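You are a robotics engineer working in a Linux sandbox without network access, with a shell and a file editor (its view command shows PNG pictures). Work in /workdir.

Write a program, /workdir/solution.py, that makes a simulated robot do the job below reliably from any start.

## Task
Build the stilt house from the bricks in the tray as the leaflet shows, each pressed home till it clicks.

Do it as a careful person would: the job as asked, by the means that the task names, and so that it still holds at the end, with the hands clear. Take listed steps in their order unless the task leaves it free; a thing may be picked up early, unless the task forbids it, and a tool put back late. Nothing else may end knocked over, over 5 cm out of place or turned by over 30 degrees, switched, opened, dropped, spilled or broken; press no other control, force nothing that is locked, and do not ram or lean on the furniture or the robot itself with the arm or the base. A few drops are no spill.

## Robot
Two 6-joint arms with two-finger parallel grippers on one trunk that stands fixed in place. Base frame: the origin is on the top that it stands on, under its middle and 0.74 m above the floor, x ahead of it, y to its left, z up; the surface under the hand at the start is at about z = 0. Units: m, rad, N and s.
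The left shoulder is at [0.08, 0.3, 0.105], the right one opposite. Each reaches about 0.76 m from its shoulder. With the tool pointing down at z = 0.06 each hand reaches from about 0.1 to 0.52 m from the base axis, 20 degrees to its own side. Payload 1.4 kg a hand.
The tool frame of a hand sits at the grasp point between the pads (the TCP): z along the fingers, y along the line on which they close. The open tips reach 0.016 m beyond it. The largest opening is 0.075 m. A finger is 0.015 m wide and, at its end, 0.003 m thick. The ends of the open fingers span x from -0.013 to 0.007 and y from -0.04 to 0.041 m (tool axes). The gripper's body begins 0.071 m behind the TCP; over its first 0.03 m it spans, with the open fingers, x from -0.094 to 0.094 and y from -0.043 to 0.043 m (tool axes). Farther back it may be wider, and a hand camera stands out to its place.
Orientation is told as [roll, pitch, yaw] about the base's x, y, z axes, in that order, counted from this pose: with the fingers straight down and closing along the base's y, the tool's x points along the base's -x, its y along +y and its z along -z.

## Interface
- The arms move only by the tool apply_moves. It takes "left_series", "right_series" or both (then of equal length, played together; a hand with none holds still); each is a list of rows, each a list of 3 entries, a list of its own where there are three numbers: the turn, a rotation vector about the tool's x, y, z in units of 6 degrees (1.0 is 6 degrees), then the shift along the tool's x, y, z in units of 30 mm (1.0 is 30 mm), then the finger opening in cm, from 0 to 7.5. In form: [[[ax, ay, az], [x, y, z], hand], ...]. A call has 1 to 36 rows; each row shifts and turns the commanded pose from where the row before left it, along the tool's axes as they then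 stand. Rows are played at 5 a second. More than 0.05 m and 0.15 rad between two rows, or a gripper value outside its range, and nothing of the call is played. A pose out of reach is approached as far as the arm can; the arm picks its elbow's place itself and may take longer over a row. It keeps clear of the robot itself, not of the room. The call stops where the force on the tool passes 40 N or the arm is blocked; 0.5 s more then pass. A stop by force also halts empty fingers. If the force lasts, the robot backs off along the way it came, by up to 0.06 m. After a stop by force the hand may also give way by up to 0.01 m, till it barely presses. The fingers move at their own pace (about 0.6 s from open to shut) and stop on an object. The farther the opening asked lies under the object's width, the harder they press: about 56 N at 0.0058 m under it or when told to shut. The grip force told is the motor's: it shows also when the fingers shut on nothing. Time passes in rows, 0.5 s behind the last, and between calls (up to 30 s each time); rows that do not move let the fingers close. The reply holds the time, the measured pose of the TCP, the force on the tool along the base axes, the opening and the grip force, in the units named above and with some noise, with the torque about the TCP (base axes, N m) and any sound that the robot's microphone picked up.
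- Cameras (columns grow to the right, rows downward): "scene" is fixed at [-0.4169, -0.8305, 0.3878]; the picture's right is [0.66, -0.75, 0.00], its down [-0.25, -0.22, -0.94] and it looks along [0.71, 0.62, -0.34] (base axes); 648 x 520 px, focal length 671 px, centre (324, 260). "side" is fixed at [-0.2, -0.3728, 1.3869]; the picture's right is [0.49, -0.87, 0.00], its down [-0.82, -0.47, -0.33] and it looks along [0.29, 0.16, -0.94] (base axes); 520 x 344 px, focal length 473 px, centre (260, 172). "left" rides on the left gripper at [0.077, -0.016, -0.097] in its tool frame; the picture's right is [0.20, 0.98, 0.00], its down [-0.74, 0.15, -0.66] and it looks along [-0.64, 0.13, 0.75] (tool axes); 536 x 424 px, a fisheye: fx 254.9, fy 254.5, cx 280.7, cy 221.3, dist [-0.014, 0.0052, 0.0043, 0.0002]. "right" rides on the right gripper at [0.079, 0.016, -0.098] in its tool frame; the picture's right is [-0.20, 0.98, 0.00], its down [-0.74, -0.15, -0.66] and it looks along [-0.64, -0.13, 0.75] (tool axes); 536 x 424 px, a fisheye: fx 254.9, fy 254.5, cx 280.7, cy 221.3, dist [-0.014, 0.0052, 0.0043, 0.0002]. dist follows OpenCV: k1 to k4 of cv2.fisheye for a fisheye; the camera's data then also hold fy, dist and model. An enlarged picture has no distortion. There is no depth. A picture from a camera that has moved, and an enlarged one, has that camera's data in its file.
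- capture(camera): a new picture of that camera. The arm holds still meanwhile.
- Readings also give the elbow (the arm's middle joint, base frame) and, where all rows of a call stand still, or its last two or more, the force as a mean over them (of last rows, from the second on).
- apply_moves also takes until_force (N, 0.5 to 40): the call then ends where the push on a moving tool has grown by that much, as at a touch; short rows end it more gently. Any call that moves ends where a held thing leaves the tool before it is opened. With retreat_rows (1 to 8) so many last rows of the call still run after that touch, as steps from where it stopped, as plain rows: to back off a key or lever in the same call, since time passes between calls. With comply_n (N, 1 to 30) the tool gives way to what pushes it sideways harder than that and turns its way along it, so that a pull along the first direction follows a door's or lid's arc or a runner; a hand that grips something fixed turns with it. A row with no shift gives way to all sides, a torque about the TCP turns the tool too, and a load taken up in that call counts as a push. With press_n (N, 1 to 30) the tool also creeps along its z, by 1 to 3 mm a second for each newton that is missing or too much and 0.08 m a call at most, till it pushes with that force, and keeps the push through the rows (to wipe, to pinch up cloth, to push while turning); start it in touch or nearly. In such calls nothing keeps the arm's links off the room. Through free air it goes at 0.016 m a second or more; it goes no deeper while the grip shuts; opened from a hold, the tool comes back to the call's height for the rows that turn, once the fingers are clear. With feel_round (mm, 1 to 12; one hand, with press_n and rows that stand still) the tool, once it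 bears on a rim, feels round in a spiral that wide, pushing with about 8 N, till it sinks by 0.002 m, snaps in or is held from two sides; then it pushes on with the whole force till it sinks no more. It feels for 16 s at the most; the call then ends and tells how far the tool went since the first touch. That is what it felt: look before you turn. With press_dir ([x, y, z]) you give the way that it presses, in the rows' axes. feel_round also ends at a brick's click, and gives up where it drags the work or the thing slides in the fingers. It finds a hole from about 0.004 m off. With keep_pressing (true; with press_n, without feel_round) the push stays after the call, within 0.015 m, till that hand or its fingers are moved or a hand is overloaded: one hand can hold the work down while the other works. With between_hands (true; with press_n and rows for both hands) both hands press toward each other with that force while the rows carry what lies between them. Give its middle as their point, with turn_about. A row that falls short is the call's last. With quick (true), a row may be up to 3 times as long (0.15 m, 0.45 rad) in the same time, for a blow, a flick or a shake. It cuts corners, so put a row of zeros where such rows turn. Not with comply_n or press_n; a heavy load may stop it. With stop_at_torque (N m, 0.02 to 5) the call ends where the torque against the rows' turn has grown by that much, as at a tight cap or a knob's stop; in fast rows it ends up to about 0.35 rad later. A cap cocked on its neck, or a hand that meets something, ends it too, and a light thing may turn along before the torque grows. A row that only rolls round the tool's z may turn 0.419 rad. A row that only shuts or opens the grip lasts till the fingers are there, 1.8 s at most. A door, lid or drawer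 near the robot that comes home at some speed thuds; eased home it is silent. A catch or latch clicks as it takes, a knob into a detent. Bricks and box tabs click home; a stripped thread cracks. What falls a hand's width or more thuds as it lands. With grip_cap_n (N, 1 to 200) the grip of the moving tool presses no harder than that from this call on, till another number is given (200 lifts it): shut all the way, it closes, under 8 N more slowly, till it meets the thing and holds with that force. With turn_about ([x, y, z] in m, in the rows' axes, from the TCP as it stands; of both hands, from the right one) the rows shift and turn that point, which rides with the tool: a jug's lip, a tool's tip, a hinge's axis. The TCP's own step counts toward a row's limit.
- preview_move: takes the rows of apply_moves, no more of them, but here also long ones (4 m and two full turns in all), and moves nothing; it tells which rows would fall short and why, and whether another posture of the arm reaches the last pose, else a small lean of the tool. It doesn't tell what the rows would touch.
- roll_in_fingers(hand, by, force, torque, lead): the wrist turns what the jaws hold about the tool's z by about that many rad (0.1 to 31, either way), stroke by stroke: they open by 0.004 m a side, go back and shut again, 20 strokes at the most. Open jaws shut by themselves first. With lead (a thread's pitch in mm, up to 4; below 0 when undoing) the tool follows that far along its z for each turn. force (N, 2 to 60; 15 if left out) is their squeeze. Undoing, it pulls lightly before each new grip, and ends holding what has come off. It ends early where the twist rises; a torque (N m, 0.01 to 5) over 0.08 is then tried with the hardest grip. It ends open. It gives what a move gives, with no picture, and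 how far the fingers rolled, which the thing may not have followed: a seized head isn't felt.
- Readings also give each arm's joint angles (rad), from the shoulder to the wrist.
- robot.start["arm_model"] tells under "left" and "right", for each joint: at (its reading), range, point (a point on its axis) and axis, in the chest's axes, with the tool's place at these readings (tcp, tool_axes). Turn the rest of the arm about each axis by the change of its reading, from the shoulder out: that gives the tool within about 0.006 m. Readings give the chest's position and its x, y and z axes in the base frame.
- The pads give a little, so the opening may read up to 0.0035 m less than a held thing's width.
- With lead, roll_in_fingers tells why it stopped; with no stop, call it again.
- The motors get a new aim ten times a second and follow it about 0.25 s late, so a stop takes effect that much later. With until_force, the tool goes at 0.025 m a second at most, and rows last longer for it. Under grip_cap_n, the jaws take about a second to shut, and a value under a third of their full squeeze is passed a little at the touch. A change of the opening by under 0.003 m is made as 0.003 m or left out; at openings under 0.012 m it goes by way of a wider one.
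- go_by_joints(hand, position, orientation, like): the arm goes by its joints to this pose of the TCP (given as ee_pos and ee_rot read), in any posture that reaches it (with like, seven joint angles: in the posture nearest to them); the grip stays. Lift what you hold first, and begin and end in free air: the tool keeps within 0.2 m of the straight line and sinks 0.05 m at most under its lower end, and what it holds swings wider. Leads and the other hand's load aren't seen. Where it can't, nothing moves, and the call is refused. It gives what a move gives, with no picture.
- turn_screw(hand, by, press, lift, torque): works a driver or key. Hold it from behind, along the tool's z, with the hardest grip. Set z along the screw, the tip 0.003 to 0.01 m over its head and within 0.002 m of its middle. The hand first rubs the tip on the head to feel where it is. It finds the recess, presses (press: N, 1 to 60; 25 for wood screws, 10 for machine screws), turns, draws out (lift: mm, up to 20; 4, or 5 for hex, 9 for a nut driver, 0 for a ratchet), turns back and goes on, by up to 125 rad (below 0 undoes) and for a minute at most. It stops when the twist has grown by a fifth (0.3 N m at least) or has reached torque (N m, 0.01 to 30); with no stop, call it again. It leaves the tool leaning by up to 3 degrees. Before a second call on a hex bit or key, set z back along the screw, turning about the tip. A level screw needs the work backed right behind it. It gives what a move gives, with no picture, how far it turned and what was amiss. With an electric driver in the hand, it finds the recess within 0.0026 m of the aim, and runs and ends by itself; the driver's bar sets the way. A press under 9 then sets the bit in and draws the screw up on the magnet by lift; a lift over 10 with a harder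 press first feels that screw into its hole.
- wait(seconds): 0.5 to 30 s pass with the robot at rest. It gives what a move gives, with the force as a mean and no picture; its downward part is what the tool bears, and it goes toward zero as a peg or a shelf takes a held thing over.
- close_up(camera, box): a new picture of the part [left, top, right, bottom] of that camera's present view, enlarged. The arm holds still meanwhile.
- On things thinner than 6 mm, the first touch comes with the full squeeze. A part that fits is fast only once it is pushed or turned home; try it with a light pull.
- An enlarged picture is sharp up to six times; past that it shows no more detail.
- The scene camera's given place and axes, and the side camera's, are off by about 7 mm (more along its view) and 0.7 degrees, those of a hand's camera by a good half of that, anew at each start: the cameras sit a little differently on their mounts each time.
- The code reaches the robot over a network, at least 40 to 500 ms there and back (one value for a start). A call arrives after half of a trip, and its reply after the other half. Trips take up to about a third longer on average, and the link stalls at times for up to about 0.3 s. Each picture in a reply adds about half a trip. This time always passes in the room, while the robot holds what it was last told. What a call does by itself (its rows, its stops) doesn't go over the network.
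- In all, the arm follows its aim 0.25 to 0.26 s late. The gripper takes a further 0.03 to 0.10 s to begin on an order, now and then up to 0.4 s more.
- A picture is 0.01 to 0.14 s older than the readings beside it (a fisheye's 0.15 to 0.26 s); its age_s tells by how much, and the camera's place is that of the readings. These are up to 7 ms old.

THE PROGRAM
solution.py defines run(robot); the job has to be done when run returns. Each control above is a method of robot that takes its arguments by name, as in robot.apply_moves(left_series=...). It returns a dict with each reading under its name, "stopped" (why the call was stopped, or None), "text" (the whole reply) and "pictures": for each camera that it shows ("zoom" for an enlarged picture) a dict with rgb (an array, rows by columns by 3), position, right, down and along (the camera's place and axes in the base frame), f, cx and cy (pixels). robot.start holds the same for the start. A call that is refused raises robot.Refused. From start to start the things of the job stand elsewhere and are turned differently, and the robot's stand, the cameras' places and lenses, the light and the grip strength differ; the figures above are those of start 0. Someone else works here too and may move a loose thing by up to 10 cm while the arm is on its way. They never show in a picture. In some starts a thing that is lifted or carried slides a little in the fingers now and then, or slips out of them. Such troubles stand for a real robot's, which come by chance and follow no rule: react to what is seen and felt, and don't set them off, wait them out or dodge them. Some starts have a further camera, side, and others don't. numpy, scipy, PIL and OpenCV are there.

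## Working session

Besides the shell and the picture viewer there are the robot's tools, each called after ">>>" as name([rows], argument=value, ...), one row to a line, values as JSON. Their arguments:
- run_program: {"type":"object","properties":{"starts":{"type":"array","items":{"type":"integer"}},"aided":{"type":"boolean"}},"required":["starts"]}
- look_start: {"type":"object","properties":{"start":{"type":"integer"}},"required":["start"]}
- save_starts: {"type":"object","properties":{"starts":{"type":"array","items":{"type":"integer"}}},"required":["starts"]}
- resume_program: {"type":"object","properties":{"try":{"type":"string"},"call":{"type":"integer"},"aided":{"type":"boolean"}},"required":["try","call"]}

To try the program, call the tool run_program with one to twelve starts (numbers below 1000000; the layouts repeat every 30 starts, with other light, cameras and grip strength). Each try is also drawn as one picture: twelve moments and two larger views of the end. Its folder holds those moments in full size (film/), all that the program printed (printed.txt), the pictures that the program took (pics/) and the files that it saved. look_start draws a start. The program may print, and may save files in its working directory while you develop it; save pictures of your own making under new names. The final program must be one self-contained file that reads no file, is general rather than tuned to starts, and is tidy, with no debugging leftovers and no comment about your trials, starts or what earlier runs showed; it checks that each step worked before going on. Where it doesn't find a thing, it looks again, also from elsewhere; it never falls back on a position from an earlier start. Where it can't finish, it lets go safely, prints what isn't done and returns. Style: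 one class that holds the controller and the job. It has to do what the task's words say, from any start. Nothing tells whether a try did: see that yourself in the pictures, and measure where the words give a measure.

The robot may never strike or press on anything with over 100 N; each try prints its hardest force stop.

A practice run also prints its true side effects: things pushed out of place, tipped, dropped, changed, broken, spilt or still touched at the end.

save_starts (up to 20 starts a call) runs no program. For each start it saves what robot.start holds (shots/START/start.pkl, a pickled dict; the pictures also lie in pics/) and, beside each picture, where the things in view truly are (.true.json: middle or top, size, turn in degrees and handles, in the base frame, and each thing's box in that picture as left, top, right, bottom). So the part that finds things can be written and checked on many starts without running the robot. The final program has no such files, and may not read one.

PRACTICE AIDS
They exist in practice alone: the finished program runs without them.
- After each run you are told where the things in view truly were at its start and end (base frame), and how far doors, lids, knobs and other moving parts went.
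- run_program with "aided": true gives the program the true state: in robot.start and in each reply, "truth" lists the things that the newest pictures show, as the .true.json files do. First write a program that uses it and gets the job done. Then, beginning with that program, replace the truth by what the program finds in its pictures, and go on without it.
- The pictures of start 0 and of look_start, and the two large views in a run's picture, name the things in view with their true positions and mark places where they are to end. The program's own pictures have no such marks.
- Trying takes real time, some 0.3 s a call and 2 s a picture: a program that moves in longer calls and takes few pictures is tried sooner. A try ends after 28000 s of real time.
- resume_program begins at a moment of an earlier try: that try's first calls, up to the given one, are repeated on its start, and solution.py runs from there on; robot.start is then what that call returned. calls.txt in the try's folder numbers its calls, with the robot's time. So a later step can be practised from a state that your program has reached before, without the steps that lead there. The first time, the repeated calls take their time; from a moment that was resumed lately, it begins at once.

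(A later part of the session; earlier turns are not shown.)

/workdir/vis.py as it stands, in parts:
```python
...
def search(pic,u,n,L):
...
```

View /workdir/v/a.jpg

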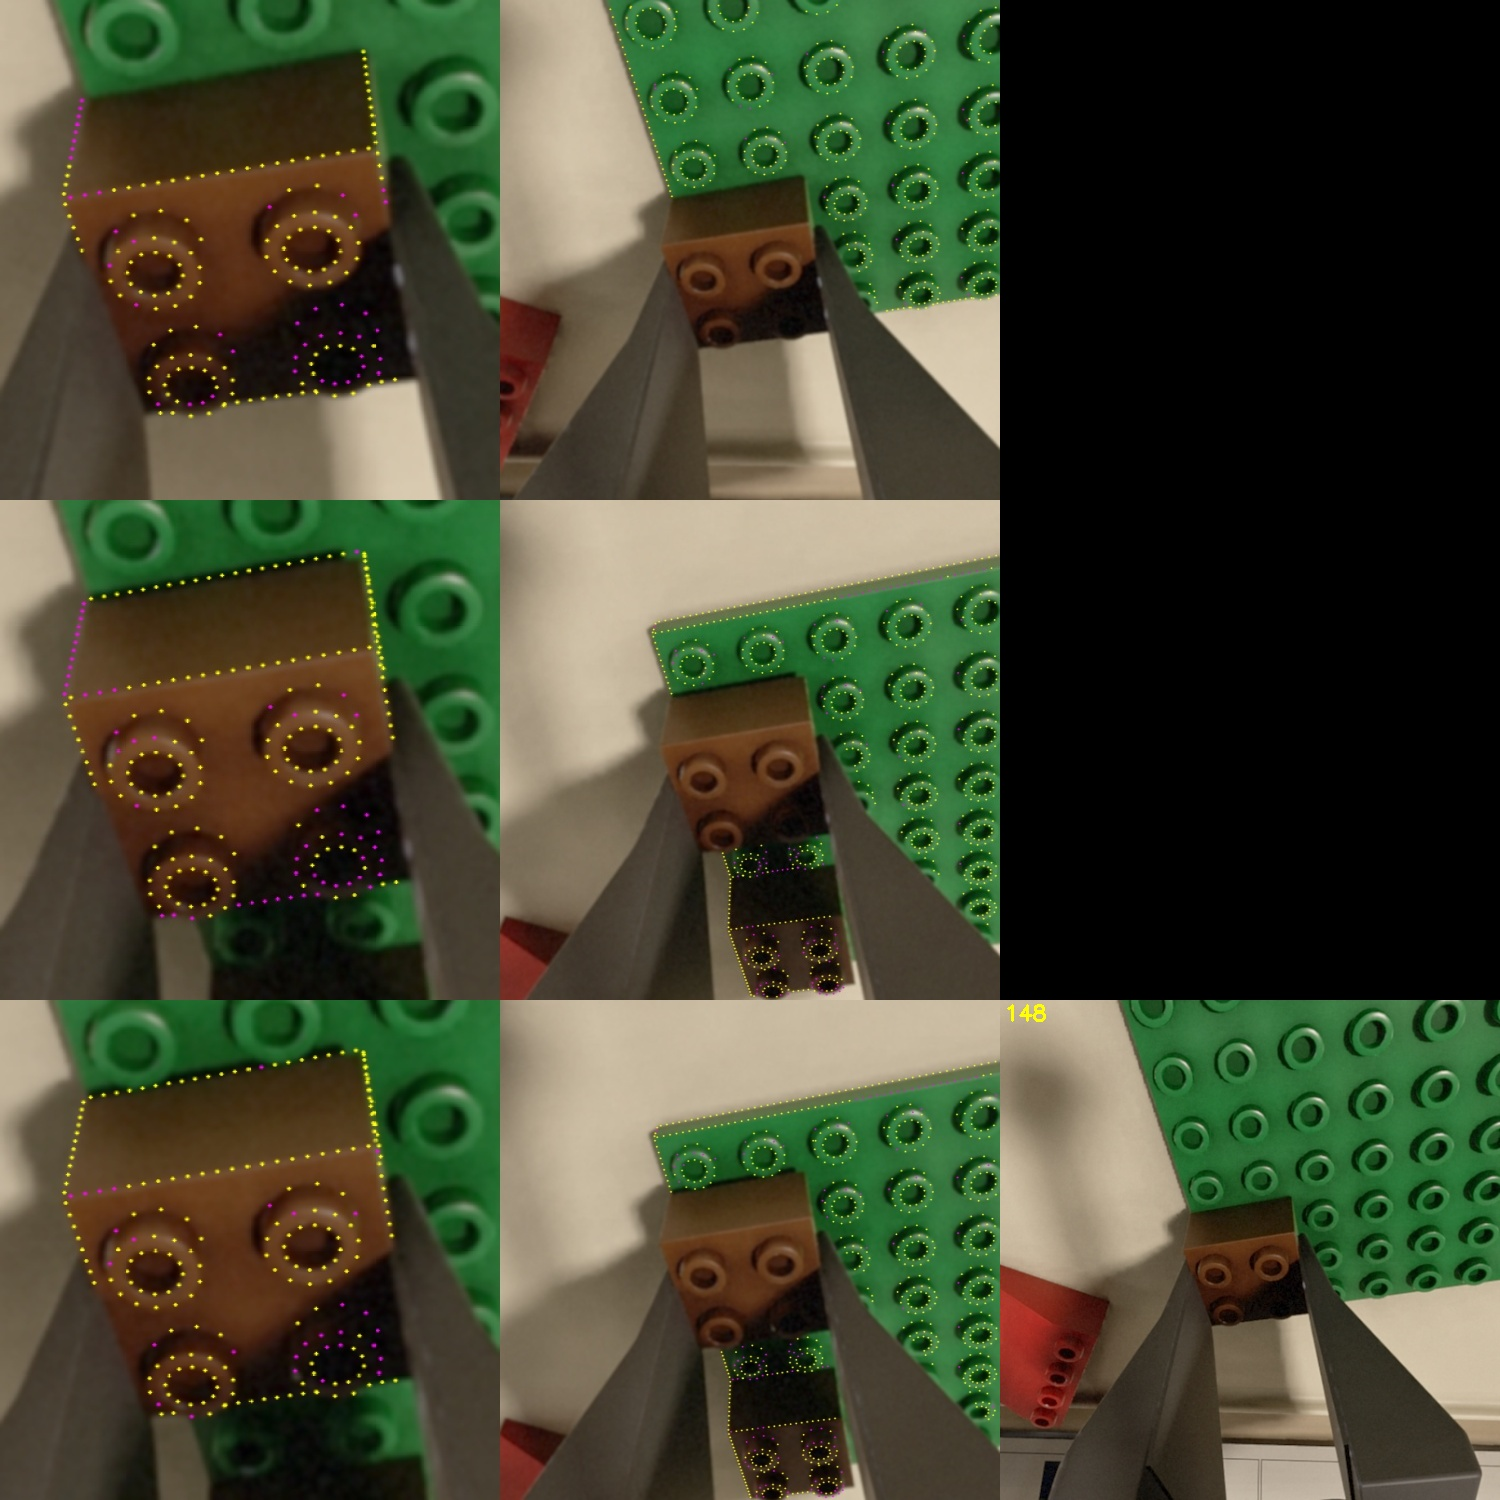

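```bash
cd /workdir && cat > ms.sh <<'E'
#!/bin/bash
# ms.sh run a b : compact measure/push log
python3 - $1 $2 $3 <<'P'
import sys,re,os
for l in open(f'/workdir/runs/{sys.argv[1]}/log.txt'):
    w=l.split()
    if not w or not w[0].isdigit() or not int(sys.argv[2])<=int(w[0])<=int(sys.argv[3]): continue
    l=' '.join(w[3:])
    if re.search(os.environ.get('X','blob|sight|push 0 |^parts|STEP|^width'),l): continue
    G=[[float(x) for x in re.findall(r'-?[\d.]+',g)] for g in re.findall(r'\[([-\d., ]+)\]',l)]
    f=lambda v,k:' '.join(('%.0f' if i<k else '%.1f')%x for i,x in enumerate(v))
    if w[3]=='measure': l='m %s %s off %s | slid %s'%(w[4][1:],w[5][1:],f(G[0],3),f(G[1],1))+(' | h '+f(G[2],1) if os.environ.get('H') else '')
    elif w[3]=='push': l='push %s %s F%.0f | %s'%(w[4],w[5] if w[5]!='None' else '',G[0][2],f(G[2],3))
    elif w[3] in('locate','at','house','held','inspect'): l=' '.join(w[3:5])+' '+f(G[0],3)
    print(w[0],l.replace(' None','').replace('array','')[:140])
P
E
./ms.sh 019_start111 765 830 | head -24; echo; ./ms.sh 019_start115 395 465 | head -24; echo;  ./ms.sh 019_start112 310 391 | tail -32 | head -24
```

```text
767 locate 0.58 0 -0 -11 -2.3 -0.4 -0.6
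769 locate 0.55 0 -0 -4 -0.1 -0.4 0.0
771 at grip -4 -3 3 -0.8 -0.4 -2.1
773 at grip -1 3 -2 -1.4 0.5 -0.6
777 m .45 .53 off -9 -35 -4 12.8 -2.4 48.7 | slid 38 0.6 -0.1 -1.9
780 m .52 .48 off 3 -10 1 0.8 0.5 8.4 | slid 40 0.7 0.0 -2.0
783 m .49 .49 off -2 42 -6 0.3 -1.1 5.0 | slid 33 0.8 -0.0 -1.6
786 m .51 .49 off -2 -37 -10 3.2 -1.4 4.7 | slid 37 0.7 -0.0 -1.9
789 m .48 .48 off -0 -3 -5 0.9 -1.4 5.1 | slid 37 0.6 0.0 -1.9
792 m .52 .49 off -5 -6 -1 0.8 0.3 5.2 | slid 41 0.6 0.0 -2.0
795 m .49 .48 off -4 -3 -1 1.0 -2.0 5.3 | slid 48 0.6 0.0 -2.1
798 m .50 .48 off -12 44 -6 -0.1 -3.0 5.3 | slid 18 0.8 0.0 -1.7
801 m .50 .48 off -14 4 -3 0.0 -3.7 4.9 | slid 12 0.8 -0.0 -1.8
804 m .52 .49 off -12 3 -5 -0.0 -2.8 4.8 | slid 15 0.8 -0.0 -1.7
807 m .50 .49 off -15 4 -2 0.1 -3.7 4.8 | slid 14 0.8 -0.0 -1.7
810 m .53 .49 off -7 3 3 0.2 -3.7 4.8 | slid 34 0.9 0.0 -1.8
813 m .52 .48 off -16 3 -1 0.1 -5.2 4.9 | slid 17 0.9 -0.0 -1.8
816 m .50 .48 off -11 -42 -2 1.2 -3.3 5.0 | slid 39 0.7 0.0 -2.1
819 m .49 .48 off -19 -22 3 1.7 -6.0 5.4 | slid 52 0.6 0.1 -2.3
822 m .52 .48 off -21 -9 -7 1.1 -4.9 5.4 | slid 51 0.5 -0.0 -2.1
825 m .53 .49 off -21 -14 1 1.3 -6.4 5.4 | slid 62 0.5 0.0 -2.1
828 m .51 .48 off -24 59 -2 -0.8 -6.2 5.2 | slid 29 0.4 0.0 -1.1
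828 TROUBLE the grey part doesn't go in

395 held 0.44 -7 6 -0 2.5 -0.8 -2.0
399 PLAN white ('white', 'right', 'direct', ([ 312.34, -611.22]), np.float64(1.7), 'lean 0')
402 locate 0.40 0 -1 1 -0.2 5.2 2.8
404 locate 0.41 0 -1 1 2.2 1.4 1.2
406 at grip 1 2 -3 -0.5 -1.1 -2.5
408 at grip 5 0 4 0.1 -0.4 -2.3
410 at grip -1 -4 0 -0.2 -0.1 0.3
414 m .43 .46 off 29 9 -5 5.4 4.2 29.4 | slid -6 -0.1 -0.4 0.1
417 m .33 .50 off -35 -51 2 6.3 -1.4 10.5 | slid 46 3.0 0.7 -3.9
420 m .43 .48 off 27 31 -1 -1.3 3.4 5.8 | slid -4 -0.2 -0.5 0.1
423 m .43 .49 off -5 -8 -8 1.1 -0.8 4.8 | slid -3 -0.2 -0.5 0.2
426 m .38 .49 off -6 -4 -4 0.5 -0.7 3.9 | slid 6 0.1 -0.5 -0.1
429 m .33 .49 off -31 -42 -7 5.2 -0.4 7.8 | slid 38 2.1 0.3 -2.9
432 m .43 .45 off 34 22 5 0.9 5.2 5.5 | slid -3 -0.2 -0.6 0.2
435 m .37 .50 off -24 -21 -7 7.2 -0.6 7.8 | slid 32 1.8 0.1 -2.3
438 m .43 .47 off 20 -27 1 6.7 3.4 5.0 | slid -28 0.0 -0.6 0.2
441 m .44 .48 off 3 -19 -2 5.8 2.9 4.6 | slid -27 -0.0 -0.6 0.3
444 m .39 .50 off -12 -16 -2 3.7 -1.1 5.4 | slid -21 0.4 -0.6 -0.4
447 m .43 .49 off 12 -22 -1 5.4 1.6 4.9 | slid -27 0.1 -0.6 0.2
450 m .44 .49 off 2 -15 -2 4.2 1.3 5.0 | slid -24 0.1 -0.6 0.1
453 m .43 .49 off 5 -17 -3 4.6 1.3 4.9 | slid -23 0.1 -0.6 0.0
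456 m .34 .50 off -11 -12 -3 4.5 -1.2 6.8 | slid 3 1.4 -0.2 -1.7
459 m .41 .49 off 21 -24 2 5.4 2.4 5.0 | slid -24 0.0 -0.7 0.1
462 m .44 .48 off 5 -22 0 6.4 1.6 4.7 | slid -25 0.1 -0.7 0.1

312 locate 0.49 -1 -0 -6 0.4 -1.8 -2.2
314 locate 0.49 -1 -0 -0 -0.2 -0.1 -0.3
316 at grip -1 1 5 -0.3 -0.1 1.4
318 at grip 2 -2 3 -0.9 -0.2 0.4
322 held 0.49 1 -9 7 0.4 0.2 -0.1
326 PLAN beige ('beige', 'right', 'direct', ([300.33, -41.86]), np.float64(5.0), 'lean 0')
330 locate 0.40 0 -1 -2 1.3 2.5 0.3
332 locate 0.40 0 -1 0 0.1 -0.6 -0.6
334 at grip 1 9 -2 1.4 -0.0 1.5
336 at grip -1 3 0 1.0 0.8 0.5
340 m .35 .37 off -5 -6 -6 7.1 -0.6 25.5 | slid 9 -0.3 0.0 0.1
343 m .33 .37 off -1 0 -3 0.8 1.9 8.5 | slid 17 -0.2 0.2 -0.1
346 m .34 .37 off -0 -3 -3 1.1 0.2 4.8 | slid 3 -0.3 -0.0 0.3
349 m .34 .37 off 1 -5 -1 0.1 1.2 5.3 | slid 9 -0.1 0.2 -0.2
352 m .34 .37 off -4 -1 2 0.2 1.4 5.1 | slid 13 -0.2 0.1 0.0
355 m .33 .37 off -2 -2 0 2.7 -0.7 6.6 | slid 4 -0.3 -0.0 0.2
358 m .33 .36 off -6 -4 10 1.6 -0.9 6.7 | slid 3 -0.2 0.0 0.1
361 m .32 .36 off -5 -14 8 4.1 -2.0 7.2 | slid -7 0.1 0.1 -0.4
364 m .34 .36 off -10 -10 2 3.9 -2.8 6.8 | slid -0 -0.0 0.1 -0.2
367 m .34 .36 off -8 -20 6 5.2 -1.9 7.3 | slid -11 0.2 0.2 -0.6
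370 m .34 .36 off -17 -10 -3 2.8 -2.9 6.5 | slid -3 -0.0 0.0 -0.3
373 m .35 .36 off -15 -15 1 4.0 -3.0 6.8 | slid -5 0.1 0.1 -0.5
376 m .34 .36 off -14 -13 2 4.2 -2.7 6.8 | slid -4 0.1 0.1 -0.6
379 m .34 .36 off -12 -12 2 4.3 -2.9 6.7 | slid -3 0.2 0.1 -0.6
```

```bash
cd /workdir && cat > clicks.py <<'E'
import sys,re,glob
for d in sorted(sum((glob.glob(f'/workdir/runs/{a}*') for a in sys.argv[1:]),[])):
    out=[];pecks=0;f=None;kind=None;z=None;tips=''
    for l in open(d+'/log.txt'):
        w=l.split()
        if len(w)<4: continue
        if w[3]=='PLAN': pecks=0; f=None; tips=''; last=None
        if w[3]=='measure':
            if last!='push': pecks+=1
            z=float(re.findall(r'-?[\d.]+',l.split('off')[1])[5])
        if w[3]=='push' and 'click' in l and f is None: f='%s@%.1f'%(w[4],z)+tips
        if w[3]=='inspect': tips='T'
        if w[3]=='SET': out.append('%s%d:%s%s'%(w[4][:3],pecks-2,f,'' if "['click']" in l else '!'))
        if w[3]=='TROUBLE' and 'go in' in l: out.append('X')
        last=w[3]
    print(d[-3:],' '.join(out))
E
python3 clicks.py 017 019
```

```text
100 bro3:12@2.2 bro2:24@-0.3 bro1:12@2.8 bro2:12@2.8 bei1:24@3.0 bei5:33@-0.0 whi3:12@1.5 whi5:6@3.4 yel2:24@-0.3 yel4:12@2.3 red2:24@2.5 red1:18@2.7 bla1:18@2.6 gre2:6@4.9 blu1:24@0.6
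101 bro5:12@2.8 bro1:24@0.3 bro1:24@0.0 bro6:12@2.8
102 bro3:29@0.2 bro1:12@2.8 bro2:29@3.5
103 bro1:12@2.3
104 bro3:33@0.4 bro1:12@2.9 bro2:12@2.7 bro4:12@3.0 bei2:18@3.1 bei1:24@0.4 whi9:12@3.0 whi3:12@2.8 yel6:12@2.1 yel14:12@3.8 red2:18@-0.1T red2:24@2.6 bla2:18@2.3
105 bro2:12@3.1 bro2:12@2.3 bro9:29@-1.1 bro2:12@3.0 bei1:18@3.7 bei1:24@0.4 whi1:12@2.8 whi3:24@0.4 yel3:24@0.3 yel1:12@2.3 red1:29@-0.9 red2:18@-0.4T bla2:29@-1.1
106 bro2:33@-0.7 X bro5:12@4.3 bro5:12@2.7 X X X bro13:24@0.0 bei5:29@0.0 bei7:24@-0.1 whi2:12@2.2 whi5:29@0.4 yel3:24@0.4 yel5:6@2.6 red3:18@2.8 red3:None! bla4:29@-1.6 X X X gre4:None blu2:29@-2.5
107 X bro8:12@3.8 X bro13:12@2.6 bro15:6@5.5 bro4:12@-0.4T bei5:24@3.0 bei13:24@0.3 whi7:6@3.8 whi5:12@3.4 yel6:12@2.8
108 bro3:12@2.0 bro4:12@1.9 bro3:12@2.3 bro1:12@2.3 bei2:18@3.0 bei3:18@3.0 whi1:12@3.1 whi1:12@3.1 yel3:12@2.9 yel3:12@2.0 red5:33@-0.7
109 bro3:12@2.8 bro14:6@4.5 bro2:18@-0.1 bro4:12@2.3 bei3:24@2.8 bei3:24@1.8 whi3:18@0.7 whi5:12@3.1 yel4:12@0.8T yel4:12@3.0 red2:29@-0.2T red4:18@3.0 bla11:24@0.9 X X X X
110 bro1:12@2.4 bro1:33@-0.2 bro5:12@3.1 bro2:24@-0.2 bei4:18@3.0 bei1:18@3.1 whi8:12@2.8 whi5:12@3.3 yel4:12@1.6
111 bro2:12@3.2 bro4:12@3.1 bro2:12@0.9 bro8:12@2.5 bei1:18@3.0 bei2:24@2.5 whi4:None! whi6:12@0.7 yel11:12@3.5 yel3:29@-0.1 red8:18@3.4 red1:18@0.7T bla2:18@2.5 X X X X X X X X X X X X X X
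112 bro5:12@1.9 bro3:12@2.5 bro3:12@3.2 bro1:12@2.4 bei5:18@3.3 X X X X
113 bro4:12@-0.2 bro15:29@0.1 bro2:12@1.9 bro5:12@3.0 bei1:18@3.4 bei2:24@0.9 whi3:12@0.9
115 bro3:18@0.0 bro3:24@-0.2 bro3:12@2.8 bro3:12@2.6 bei4:18@3.1 bei4:12@0.4T X X X X X X X X X X X X
116 bro6:18@0.7 bro5:0@0.4 bro2:12@2.4 bro1:12@2.1 bei2:24@3.4
117 bro6:12@1.7 bro2:12@1.4 bro4:12@2.8 bro1:18@4.3 bei2:29@0.1
118 bro1:12@2.7 bro5:12@0.3 bro3:29@-0.4 bro10:12@3.7 bei4:24@2.8 bei7:18@2.9 whi3:12@3.4
```

```bash
cd /workdir && wc -l geo.py arm.py body.py see.py plan.py job.py && cat job.py
```

```text
  578 geo.py
  108 arm.py
  204 body.py
   91 see.py
  260 plan.py
  521 job.py
 1762 total
from plan import *

# Poses for looking round: bearing from the arm's foot (toward the middle), distance, height and outward lean.
SURVEY = [(-55, 0.2, 0.15, 0), (0, 0.2, 0.15, 0), (55, 0.2, 0.15, 0), (42, 0.3, 0.18, 15), (0, 0.3, 0.18, 15), (-45, 0.3, 0.18, 15)]
FAR_SURVEY = [(bearing, 0.42, 0.2, 38) for bearing in (-60, -30, 0, 30)] + [(85, 0.18, 0.16, 0), (-95, 0.2, 0.16, 0)]
# Views of the base plate for learning an arm's errors: distance, roll, outward lean and sideward lean.
LESSONS = [(0.23, 0, 0, 0), (0.22, 70, 0, 0), (0.25, 20, 25, 15), (0.22, -70, 0, 0), (0.2, -15, -8, -12)]
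# A turn of three joints that leaves the fingertips nearly where they are.
SWING = np.array([0.022, 0, 0, 0, 0.04, 0.045])
DROP = 0.022
ON_HOUSE = (0.004, 0.004, 0.03, 0.01, 0.01, 0.003)


class Builder(Planner):
    # ------------------------------------------------------------ getting about

    def polar(self, arm, degrees, distance, height, lean):
        turn = rz(arm.side * np.radians(degrees))
        return joints_for(arm, pose(turn @ ry(-np.radians(lean)) @ DOWN, foot(arm.side) + turn @ (distance, 0, height)))

    def routes(self, arm, goal):
        """Postures by which to go from here to a goal, the simplest first."""
        def raised(q, rise):
            return [self.above(arm, true_tool(arm.side, q, arm.errors), rise)] if rise else []

        ends, near = (arm.q, goal), self.polar(arm, 0, 0.19, 0.17, 5)
        for rise, draw_in in ((0, 0), (0.025, 0), (0.05, 0), (0.08, 0), (0, 1), (0.04, 1), (0.12, 0), (0.08, 1)):
            a, b = (raised(q, rise) + [np.r_[q[0], near[1:5], q[5]]] * draw_in for q in ends)
            yield a + b[::-1]
        for i in range(400):
            a, b = (raised(q, 0.03 * (i % 2)) for q in ends)
            via = self.random.uniform(np.minimum(*ends), np.maximum(*ends)) + self.random.normal(0, 0.15 + i / 1500, 6)
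            if joint_room(via) > 0.03:
                yield a + [via] + b

    def travel(self, arm, goal):
        """Go to a posture through free air, over or round what stands in the way."""
        solids = self.things() + [(CLUTTER, EYE)]
        need = min(0.009, self.room(arm, arm.q, solids), self.room(arm, goal, solids)) - 0.0015
        for route in self.routes(arm, goal):
            ways = list(map(sweep, [arm.q] + route, route + [goal]))
            if all(self.room(arm, q, solids) > need for way in [route] + ways for q in way):
                return self.follow(arm, ways, hold=1)
        raise RuntimeError("there is no free way")

    def column(self, arm, T, aside=(0, 0, 0)):
        """Postures from T up to where the hand can travel; they give way to one side as they rise."""
        solids, way = self.things() + [(CLUTTER, EYE)], []
        for rise in np.arange(0, 0.17, 0.005):
            way.append(self.above(arm, shift(*np.multiply(aside, min(2.5, rise / DROP))) @ T, rise))
            if rise > DROP and self.room(arm, way[-1], solids) > 0.009:
                break
        return np.array(way)

    def rise(self, arm, aside=(0, 0, 0)):
        self.follow(arm, [self.column(arm, self.tool(arm), aside)], pace=0.5, hold=1)

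    def park(self, arm):
        goal = self.polar(arm, *SURVEY[0])
        if np.abs(goal - arm.q).max() > 0.2:
            self.travel(arm, goal)

    def use(self, arm):
        """Get the other arm out of this one's way."""
        self.park(self.left if arm is self.right else self.right)

    def viewpoint(self, arm, point, distance, roll=0, lean=0, sideward=0):
        """A posture from which the camera sees a point clear of the fingers, as near to the asked one as can be."""
        solids = self.things() + [(CLUTTER, EYE)]
        for away in distance + np.arange(0, 0.25, 0.04):
            for more in sorted(range(-24, 46, 6), key=abs):
                R = rz(bearing(arm, point)) @ ry(-np.radians(lean + more)) @ rx(np.radians(sideward)) @ rz(np.radians(roll)) @ DOWN
                q = self.posture(arm, pose(R, point - R @ (away * np.array([-0.29, 0, 0.957]) + arm.mount[:3, 3])))
                if q is not None and self.room(arm, q, solids, 0.03) > 0.02:
                    return q
        raise RuntimeError("a place can't be seen")

    def way_down(self, arm, T):
        """How to come down to T with nothing brushed and every joint kept running: a sideward start and a swing."""
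        goal, top, solids = self.above(arm, T, 0), self.above(arm, T, DROP), self.things()
        ways = []
        for turn in heading(self.base) + np.arange(8) * np.pi / 4:
            aside = 0.005 * rz(turn)[:, 0]
            for sign in (1, -1):
                swing = self.above(arm, shift(*aside) @ T, DROP) - top + sign * SWING
                rooms = [self.room(arm, self.stage(goal, top, swing, f), solids, 0.003) for f in (0, 0.3, 0.6, 0.78)]
                merit = np.minimum(np.abs(top + swing - goal) / 0.025, 1).sum() + 1000 * sum(rooms) + 3000 * min(0, *rooms)
                ways.append(NS(aside=aside, swing=swing, merit=merit))
        return max(ways, key=lambda way: way.merit)

    def stage(self, goal, top, swing, done):
        return goal + (top - goal) * (1 - done) + swing * max(0, 1 - 1.15 * done)

    def descend(self, arm, T, down, skid=0):
        """Come down to T in one even move, in which friction holds each joint back by a known amount."""
        down.goal, top = self.above(arm, T, 0), self.above(arm, T, DROP)
        self.follow(arm, [line(arm.side, arm.q, top + down.swing)], pace=0.6)
        down.joints = (down.goal > top + down.swing).astype(int), range(6)
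        arm.lean = arm.lag[down.joints] + skid
        self.play(arm, [self.stage(down.goal, top, down.swing, done) + arm.lean * (1 if done else 0.7)
                        for done in (0, 0.3, 0.6, 0.82, 0.95, 1, 1)])

    def learn_lag(self, arm, down):
        """Learn from a descent through free air how far each joint stays behind."""
        arm.lag[down.joints] = np.clip(arm.lag[down.joints] + 0.5 * (down.goal - arm.q), -0.04, 0.04)

    def learn_skid(self, arm, down, air):
        """Learn from a descent to the studs how far to the side it landed, with so much air left under the part."""
        reached = forward(arm.side, arm.q)
        reached[2, 3] = forward(arm.side, down.goal)[2, 3] + air
        arm.skid = np.clip(arm.skid + 0.5 * (down.goal - backward(arm.side, reached)), -0.02, 0.02)

    def push(self, arm, T, point, force):
        """Hold the tool at T while it pushes down through a point in the room."""
        q = self.above(arm, T, 0)
        lead = force * leverage(arm.side, q, apply(inverse(T), point)) * GIVE
        arm.lean = arm.lag.mean(0) + np.clip(lead / 0.02, -1, 1) * np.ptp(arm.lag, axis=0) / 2
        self.play(arm, [*np.linspace(arm.command, q + lead + arm.lean, 4)[1:], q + lead + arm.lean])
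        log('   push', force, self.reply.get('heard'), self.reply[arm.name + '_ft_force'], self.reply[arm.name + '_torque'], 'tilt', gap(T, self.tool(arm)) * 1e3)
        return self.reply[arm.name + "_ft_force"][2]

    # ------------------------------------------------------------ getting ready

    def tour(self, arm, stops):
        """Go to each of these poses for looking round that can be reached."""
        self.use(arm)
        arm.opening = 0
        for stop in stops:
            with suppress(RuntimeError):
                self.travel(arm, self.polar(arm, *stop))
                yield

    def sight_base(self, arm):
        """Find the bare base plate from here: the view and the fit."""
        wide = self.snapshot(arm)
        for _, rough in green_patches(wide)[:2]:
            view = self.look(arm, rough[:3, 3], 0.115) or wide
            for outline, guess in green_patches(view)[:1]:
                guess = fit_outline(view, SHAPES["green"], outline, guess)
                fit = self.fit(view, self.built[:1], guess, [0.04] * 3 + [0.01] * 3, 0.005, depths=(-0.03, -0.015, 0, 0.015, 0.03))
                log('   sight %.2f' % fit.score, (fit.T[:3, 3] * 1e3).round(), gap(guess, fit.T) * 1e3)
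                overlay('sight', fit)
                if fit.score > 0.38:
                    return view, fit
        raise RuntimeError("the base plate can't be seen")

    def learn_arm(self, arm, point):
        """Learn an arm's errors from views of the base plate, which lies near a point."""
        base, arm.opening, arm.sightings = self.base, 0.075, []
        for lesson in LESSONS if arm is self.right else LESSONS[::2]:
            with suppress(RuntimeError):
                self.travel(arm, self.viewpoint(arm, point, *lesson))
                view, fit = self.sight_base(arm)
                if base is None or arm is self.right and norm((fit.T - base)[:2, 3]) > 0.025:
                    base, arm.sightings = pose(rz(heading(fit.T)), (*fit.T[:2, 3], TRAY)), []
                T = min(alike(SHAPES["green"], fit.T), key=lambda T: norm(gap(base, T)[:3]))
                arm.sightings.append((view.q, inverse(view.camera) @ T))
                base = self.calibrate(arm, base, 0.05 if arm is self.right else 1e-4)
                point = base[:3, 3]
        log('errors', arm.name, len(arm.sightings), (arm.errors * 1e3).round(1), point * 1e3)
        if arm is self.right:
            self.base = base

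    def find_house(self, arm):
        """Look for the house from above, round where it was."""
        self.use(arm)
        for distance, roll in ((0.24, 0), (0.3, 50), (0.34, -50)):
            with suppress(RuntimeError):
                self.travel(arm, self.viewpoint(arm, self.base[:3, 3], distance, roll))
                view, held = self.snapshot(arm), self.carried(arm)
                green = [on_level(view, outline, 0.01)[:, :2] for outline in blobs(greens(view, held + [(LEAFLET, self.tray)]), 100)]
                green = [points for points in green if norm(points.mean(0) - self.base[:2, 3]) < 0.18]
                middle = cv2.minAreaRect(np.vstack(green).astype(np.float32))[0] if green else self.base[:2, 3]
                view = self.look(arm, (*middle, 0.02), 0.14) or view
                turns = np.arange(0, 2 * np.pi / (1 if self.built[1:] else 4), np.radians(3))
                fit = self.fit(view, self.built, pose(rz(heading(self.base)), (*middle, TRAY)), ON_HOUSE, 0.03, turns, held)
                log('   house %.2f' % fit.score, gap(self.base, fit.T) * 1e3)
                overlay('house', fit)
                if fit.score > 0.35:
                    self.base = levelled(fit.T)
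                    return
        raise RuntimeError("the house can't be found")

    def look_round(self, arms, stops):
        for arm in arms:
            for _ in self.tour(arm, stops):
                self.scan(arm)
< truncated lines 225-261 >
...iew = self.look(arm, apply(part.T, part.shape.centre), norm(part.shape.half) + reach + 0.018)
        fit = self.fit(view, [(part.shape, rest)], guess, (0.002, 0.002, 0.1, 0.02, 0.02, 0.002), reach,
                       np.radians((-5, 0, 5)), self.house() + self.loose(part)) if view else NS(score=0)
        if fit.score < 0.25:
            log('   lost %.2f' % fit.score)
            self.parts = [other for other in self.parts if other is not part]
            raise RuntimeError(f"the {part.kind} part isn't where it was")
        log('   locate %.2f' % fit.score, gap(guess, fit.T) * 1e3)
        overlay('locate', fit)
        part.T = levelled(fit.T @ rest) if upright(part.T) else fit.T @ rest

    def take(self, plan):
        arm, part, grip = plan.arm, plan.part, plan.grip
        self.use(arm)
        arm.opening = plan.opening
        self.travel(arm, self.column(arm, part.T @ grip.T)[-1])
        self.scan(arm, 0.3)
        if not any(other is part for other in self.parts):
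            raise RuntimeError(f"the {part.kind} part has gone")
        self.locate(arm, part, 0.014)
        how = self.way_to_take(arm, part, grip)
        if not how:
            raise RuntimeError(f"the {part.kind} part can't be taken that way")
        arm.opening = how.opening
        self.follow(arm, [line(arm.side, arm.q, self.above(arm, part.T @ grip.T, DROP))], pace=0.6, hold=1)
        self.locate(arm, part, 0.01)
        down = self.way_down(arm, part.T @ grip.T)
        for _ in range(3):
            self.descend(arm, part.T @ grip.T, down)
            self.learn_lag(arm, down)
            off = gap(self.tool(arm), part.T @ grip.T)
            log('   at grip', off * 1e3)
            if abs(off[5]) < 0.0012 and abs(off[3]) < 0.002:
                break
        self.grip(arm, 0)
        log('   width %.1f of %.1f' % (arm.width * 1e3, grip.width * 1e3), self.reply[arm.name + '_grasp_force'])
        if abs(arm.width + 0.001 - grip.width) > 0.003:
            self.grip(arm, how.opening)
            raise RuntimeError(f"the {part.kind} part isn't between the fingers")
        taken = nudge(off * (0, 1, 0, 1, 0, 1)) @ inverse(grip.T)
        arm.held = NS(part=part, kind=part.kind, shape=part.shape, T=taken, taken=taken, width=grip.width, deeper=0)
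        self.parts = [other for other in self.parts if other is not part]
        self.rise(arm)

    def holds(self, arm):
        return bool(arm.held and abs(arm.width + 0.001 - arm.held.width) < 0.003)

    def carried(self, arm):
        return [(arm.held.shape, self.tool(arm) @ arm.held.T)] if arm.held else []

    def check_held(self, arm, view):
        """Find how the held part sits in the fingers."""
        held = arm.held
        if not self.holds(arm):
            raise RuntimeError(f"the {held.kind} part has slipped out")
        roll = 0.03 if held.shape.window else 0.004
        fit = self.fit(view, [(held.shape, held.taken)], view.tool, (roll, 0.1, 0.01, 0.01, 0.002, 0.01), 0.008, others=self.house())
        if fit.score < 0.2:
            raise RuntimeError(f"the {held.kind} part can't be seen in the fingers")
        slid = gap(view.tool, fit.T)
        if abs(slid[1]) < 0.035:
            fit.T = refine([(fit.patch, fit.edges)], fit.T, view.tool, (roll / 2, 0.001, 0.003, 0.01, 0.002, 0.01), (2, 2)).T
        held.T = inverse(view.tool) @ fit.T @ held.taken
        ray = apply(held.T, held.shape.centre) - arm.mount[:3, 3]
        held.T = shift(*ray / ray[2] * held.deeper) @ held.T
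        fit.slid = np.r_[slid[:3], gap(view.tool, fit.T)[3:]]
        return fit

    def let_go(self, arm, opening):
        """Open the fingers and draw them up; if something stops them, they first rise with the least gap."""
        width, arm.held = arm.held.width, None
        self.grip(arm, opening)
        if arm.width < opening - 0.0015:
            log('   wedged', arm.width)
            self.grip(arm, width + 0.0004)
            self.follow(arm, [line(arm.side, arm.q, self.above(arm, self.tool(arm), 0.005))], pace=0.2, hold=1)
            self.grip(arm, opening)
        self.rise(arm)

    def set_down(self, plan):
        arm, held = plan.arm, plan.arm.held
        self.travel(arm, self.column(arm, plan.spot @ inverse(held.T))[-1])
        with suppress(RuntimeError):
            fit = self.check_held(arm, self.look(arm, apply(self.tool(arm) @ held.T, held.shape.centre), 0.07))
            log('   held %.2f' % fit.score, fit.slid * 1e3)
            overlay('held', fit)
        if not self.holds(arm):
            raise RuntimeError(f"the {held.kind} part has slipped out")
        T = shift(z=-0.0015) @ plan.spot @ inverse(held.T)
        self.descend(arm, T, self.way_down(arm, T))
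        held.part.T = settled(held.shape, plan.spot)
        self.parts.append(held.part)
        self.let_go(arm, plan.release)

    # ------------------------------------------------------------ building

    def fit_house(self, view, centre, radius, reach, others=()):
        """Find the house round a point of it; tells whether it is there."""
        for turns, wide in (((0,), reach), (np.radians(np.arange(-12, 13, 3)), 0.025)):
            fit = self.fit(view, self.built, levelled(self.base), ON_HOUSE, wide, turns, others, centre, radius)
            if fit.score > 0.33:
                break
        fit.moved = gap(self.base, fit.T)[2:] * 1e3
        if fit.score > 0.27:
            self.base = fit.T
        return fit

    def measure(self, arm, place, reach=0.004):
        """The turn and shift by which the held part is off its place, from one picture of it and the house."""
        held = arm.held
        centre = (apply(self.base @ place, (0, 0, 0)) + apply(self.tool(arm) @ held.T, held.shape.centre)) / 2
        radius = max(0.06, norm(held.shape.half) + 0.025)
        view = self.look(arm, centre, radius + 0.008)
        part = self.check_held(arm, view)
        house = self.fit_house(view, centre, radius, reach, [(held.shape, view.tool @ held.T)])
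        overlay('measure', part, house)
        if house.score <= 0.27:
            raise RuntimeError("the house isn't where it was")
        off = gap(self.base @ place, view.tool @ held.T)
        log('   measure %.2f %.2f' % (part.score, house.score), 'off', off * 1e3, 'slid', part.slid[[1, 3, 4, 5]] * 1e3, 'house', house.moved)
        return off

    def bearing_point(self, shape, place):
        """The middle of the studs that a part at its place sits on, in its frame."""
        studs = np.vstack([apply(inverse(place) @ T, np.c_[s.studs, np.full(len(s.studs), s.height)]) for s, T in self.built])
        return studs[(np.abs(studs) < (*shape.half, 0.001)).all(1)].mean(0)

    def press_held(self, arm, place):
        """Push the held part home with growing force, for as long as it stays over its studs."""
        base, held = self.base, arm.held
        T, seat = base @ place @ shift(z=0.001) @ inverse(held.T), apply(base @ place, self.bearing_point(held.shape, place))
        for force in FORCES:
            felt = self.push(arm, T, seat, force)
            if "click" in self.sounds or felt > HARDEST:
                break
            off = self.measure(arm, place)
            if force > FORCES[0] and off[5] > 0.003 and norm(off[3:5]) > 0.0005:
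                break
        self.push(arm, T, seat, 0)
        self.base = base

    def press_with_tips(self, arm, shape, way, point):
        """Press a part that sits on its studs with the fingertips, over a point of it."""
        R = way.grip.T[:3, :3]
        top = (0.003, 0, 0.0175) if shape is SHAPES["red"] else (*(shape.studs.mean(0) if shape.slope else point[:2]), shape.height + STUD_HEIGHT)
        T = self.base @ way.place @ pose(R, top - TIP * R[:, 2]) @ shift(z=-0.003)
        self.grip(arm, 0 if shape.window and abs(R[1, 1]) > 0.5 else 0.013)
        self.descend(arm, T, self.way_down(arm, T))
        self.sounds = []
        for force in FORCES[1:]:
            if self.push(arm, T, apply(self.base @ way.place, top), force) > HARDEST or self.sounds:
                break
        self.push(arm, T, apply(self.base @ way.place, top), 0)
        self.rise(arm)

    def inspect(self, arm, shape, place):
        """How high a part that has been let go stands over its place; it is far if it isn't there."""
        centre, radius = apply(self.base @ place, shape.centre), max(0.06, norm(shape.half) + 0.025)
        view = self.look(arm, centre, radius + 0.015)
        house = self.fit_house(view, centre, radius, 0.007)
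        fit = self.fit(view, [(shape, EYE)], self.base @ place, (0.01, 0.01, 0.005, 0.001, 0.001, 0.003), 0.004, others=self.house()[:-1])
        log('   inspect %.2f %.2f' % (fit.score, house.score), gap(self.base @ place, fit.T) * 1e3, 'house', house.moved)
        overlay('inspect', fit, house)
        return gap(self.base @ place, fit.T)[5] if fit.score > 0.3 else 1.0

    def insert(self, way):
        """Set the held part on its studs, anew till it is over them, and push it in."""
        arm, held = way.arm, way.arm.held

        def tool_at(height):
            return self.base @ way.place @ shift(z=height) @ inverse(held.T)

        down, span = self.way_down(arm, tool_at(0.0023)), norm(held.shape.studs).max()
        self.travel(arm, self.column(arm, tool_at(0.0023), down.aside)[-1])
        self.measure(arm, way.place, 0.012)
        if min(clearance(self.hand_at(arm, tool_at(0), width), self.house()) for width in (held.width, way.opening)) < -0.0008:
            raise RuntimeError(f"the {held.kind} part sits badly in the fingers")
        self.descend(arm, tool_at(0.009), down)
        self.learn_lag(arm, down)
        self.measure(arm, way.place)
        self.sounds, arm.skid = [], 0.6 * arm.skid
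        for tries in range(16):
            self.descend(arm, tool_at(0.0023), down, arm.skid)
            off = self.measure(arm, way.place)
            self.learn_skid(arm, down, off[5] - 0.003 if off[5] > 0.005 else 0)
            miss = norm(off[3:5]) + abs(off[2]) * span + 0.5 * max(0, off[5] - 0.005)
            if "click" in self.sounds or off[5] < 0.003 or miss < 0.0009 + 0.0002 * max(0, tries - 3):
                self.press_held(arm, way.place)
                if "click" in self.sounds:
                    return
                off = self.measure(arm, way.place)
                if off[5] < 0.0012:
                    return
                if off[5] > 0.0033:
                    held.deeper = np.clip(held.deeper + 0.7 * (off[5] - 0.0043), -0.001, 0.001)
        raise RuntimeError(f"the {held.kind} part doesn't go in")

    def set_in(self, way):
        arm, held = way.arm, way.arm.held
        point = self.bearing_point(held.shape, way.place)
        self.insert(way)
        self.built.append((held.shape, way.place))
        self.let_go(arm, way.opening)
        for _ in range(3):
            height = self.inspect(arm, held.shape, way.place)
            if self.sounds == ["click"] or height > 0.005:
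                break
            self.press_with_tips(arm, held.shape, way, point)
        self.base = levelled(self.base)
        log('SET', held.kind, self.sounds, height)
        if self.sounds != ["click"] and height > 0.0015:
            self.built.pop()
            raise RuntimeError(f"the {held.kind} part hasn't stayed in its place")

    def put_away(self, arm):
        """Set the held part, if there is one, down at a free spot."""
        held = arm.held
        if not held:
            return
        held.part.T = self.tool(arm) @ held.T
        grip = NS(T=inverse(held.T), width=held.width, on_studs=False)
        rest = settled(held.shape, held.part.T)
        rest = shift(*-apply(rest, held.shape.centre)[:2], -lowest(held.shape, rest)) @ rest
        plan = self.plan_move(held.part, [NS(arm=arm, grip=grip, rest=rest, opening=0, cost=0)])
        if not plan:
            raise RuntimeError("there is no room to set a part down")
        self.set_down(plan)

    def get_clear(self, arm):
        """Get the hand up from where a step has failed."""
        if not self.holds(arm):
            arm.held = None
        if self.room(arm, arm.q, self.things() + [(CLUTTER, EYE)]) < 0.006:
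            self.rise(arm)

    def recover(self, arm):
        """After a failed step: get the hand clear and empty, and see how things stand where it was."""
        point = self.tool(arm)[:3, 3] * (1, 1, 0)
        self.get_clear(arm)
        self.find_house(self.right)
        if not self.built[1:]:
            self.choose_front()
        self.use(arm)
        self.put_away(arm)
        arm.opening = 0
        for roll in (0, 60):
            self.travel(arm, self.viewpoint(arm, point, 0.2, roll))
            self.scan(arm)

    def add(self, kind, place):
        """Try, again and again, to get one part into its place; tells whether it is there."""
        searches, arm, failed, self.doubt = [SURVEY, FAR_SURVEY, SURVEY], self.right, False, 0
        for _ in range(14):
            try:
                if failed or arm.held:
                    failed = False
                    self.recover(arm)
                plan = self.plan_step(kind, place) or len(searches) < 3 and self.plan_clearing(kind, place)
                log('PLAN', kind, plan and (plan.part.kind, plan.arm.name, 'direct' if plan.way else plan.spot[:2, 3] * 1e3, plan.part.T[:2, 3] * 1e3, round(plan.cost, 1), 'lean %.0f' % np.degrees(np.arccos(-plan.grip.T[2, 2]))))
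                if plan:
                    arm = plan.arm
                    self.take(plan)
                    if plan.way:
                        self.set_in(plan.way)
                        return True
                    self.set_down(plan)
                elif searches:
                    self.look_round(self.arms[::-1], searches.pop(0))
                else:
                    break
            except (RuntimeError, self.robot.Refused) as trouble:
                log('TROUBLE', trouble, self.reply['stopped'], self.reply.get('heard'))
                failed, self.doubt = True, self.doubt + 0.5
        return False

    def finish(self):
        """Leave both hands empty and clear of the work."""
        for arm in self.arms:
            for step in [self.get_clear, self.put_away] * 2 + [self.get_clear, self.park]:
                with suppress(RuntimeError, self.robot.Refused):
                    step(arm)

    def build(self):
        try:
            self.get_ready()
        except (RuntimeError, self.robot.Refused) as trouble:
            print("The house isn't begun:", trouble)
            return self.finish()
        self.go_on()

    def go_on(self):
        for kind, place in HOUSE[len(self.built) - 1:]:
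            log('STEP', len(self.built), self)
            if not self.add(kind, place):
                break
        self.finish()
        left_over = [kind for kind, _ in HOUSE[len(self.built) - 1:]]
        print("Not built in: " + ", ".join(left_over) if left_over else "The house is built.")
```

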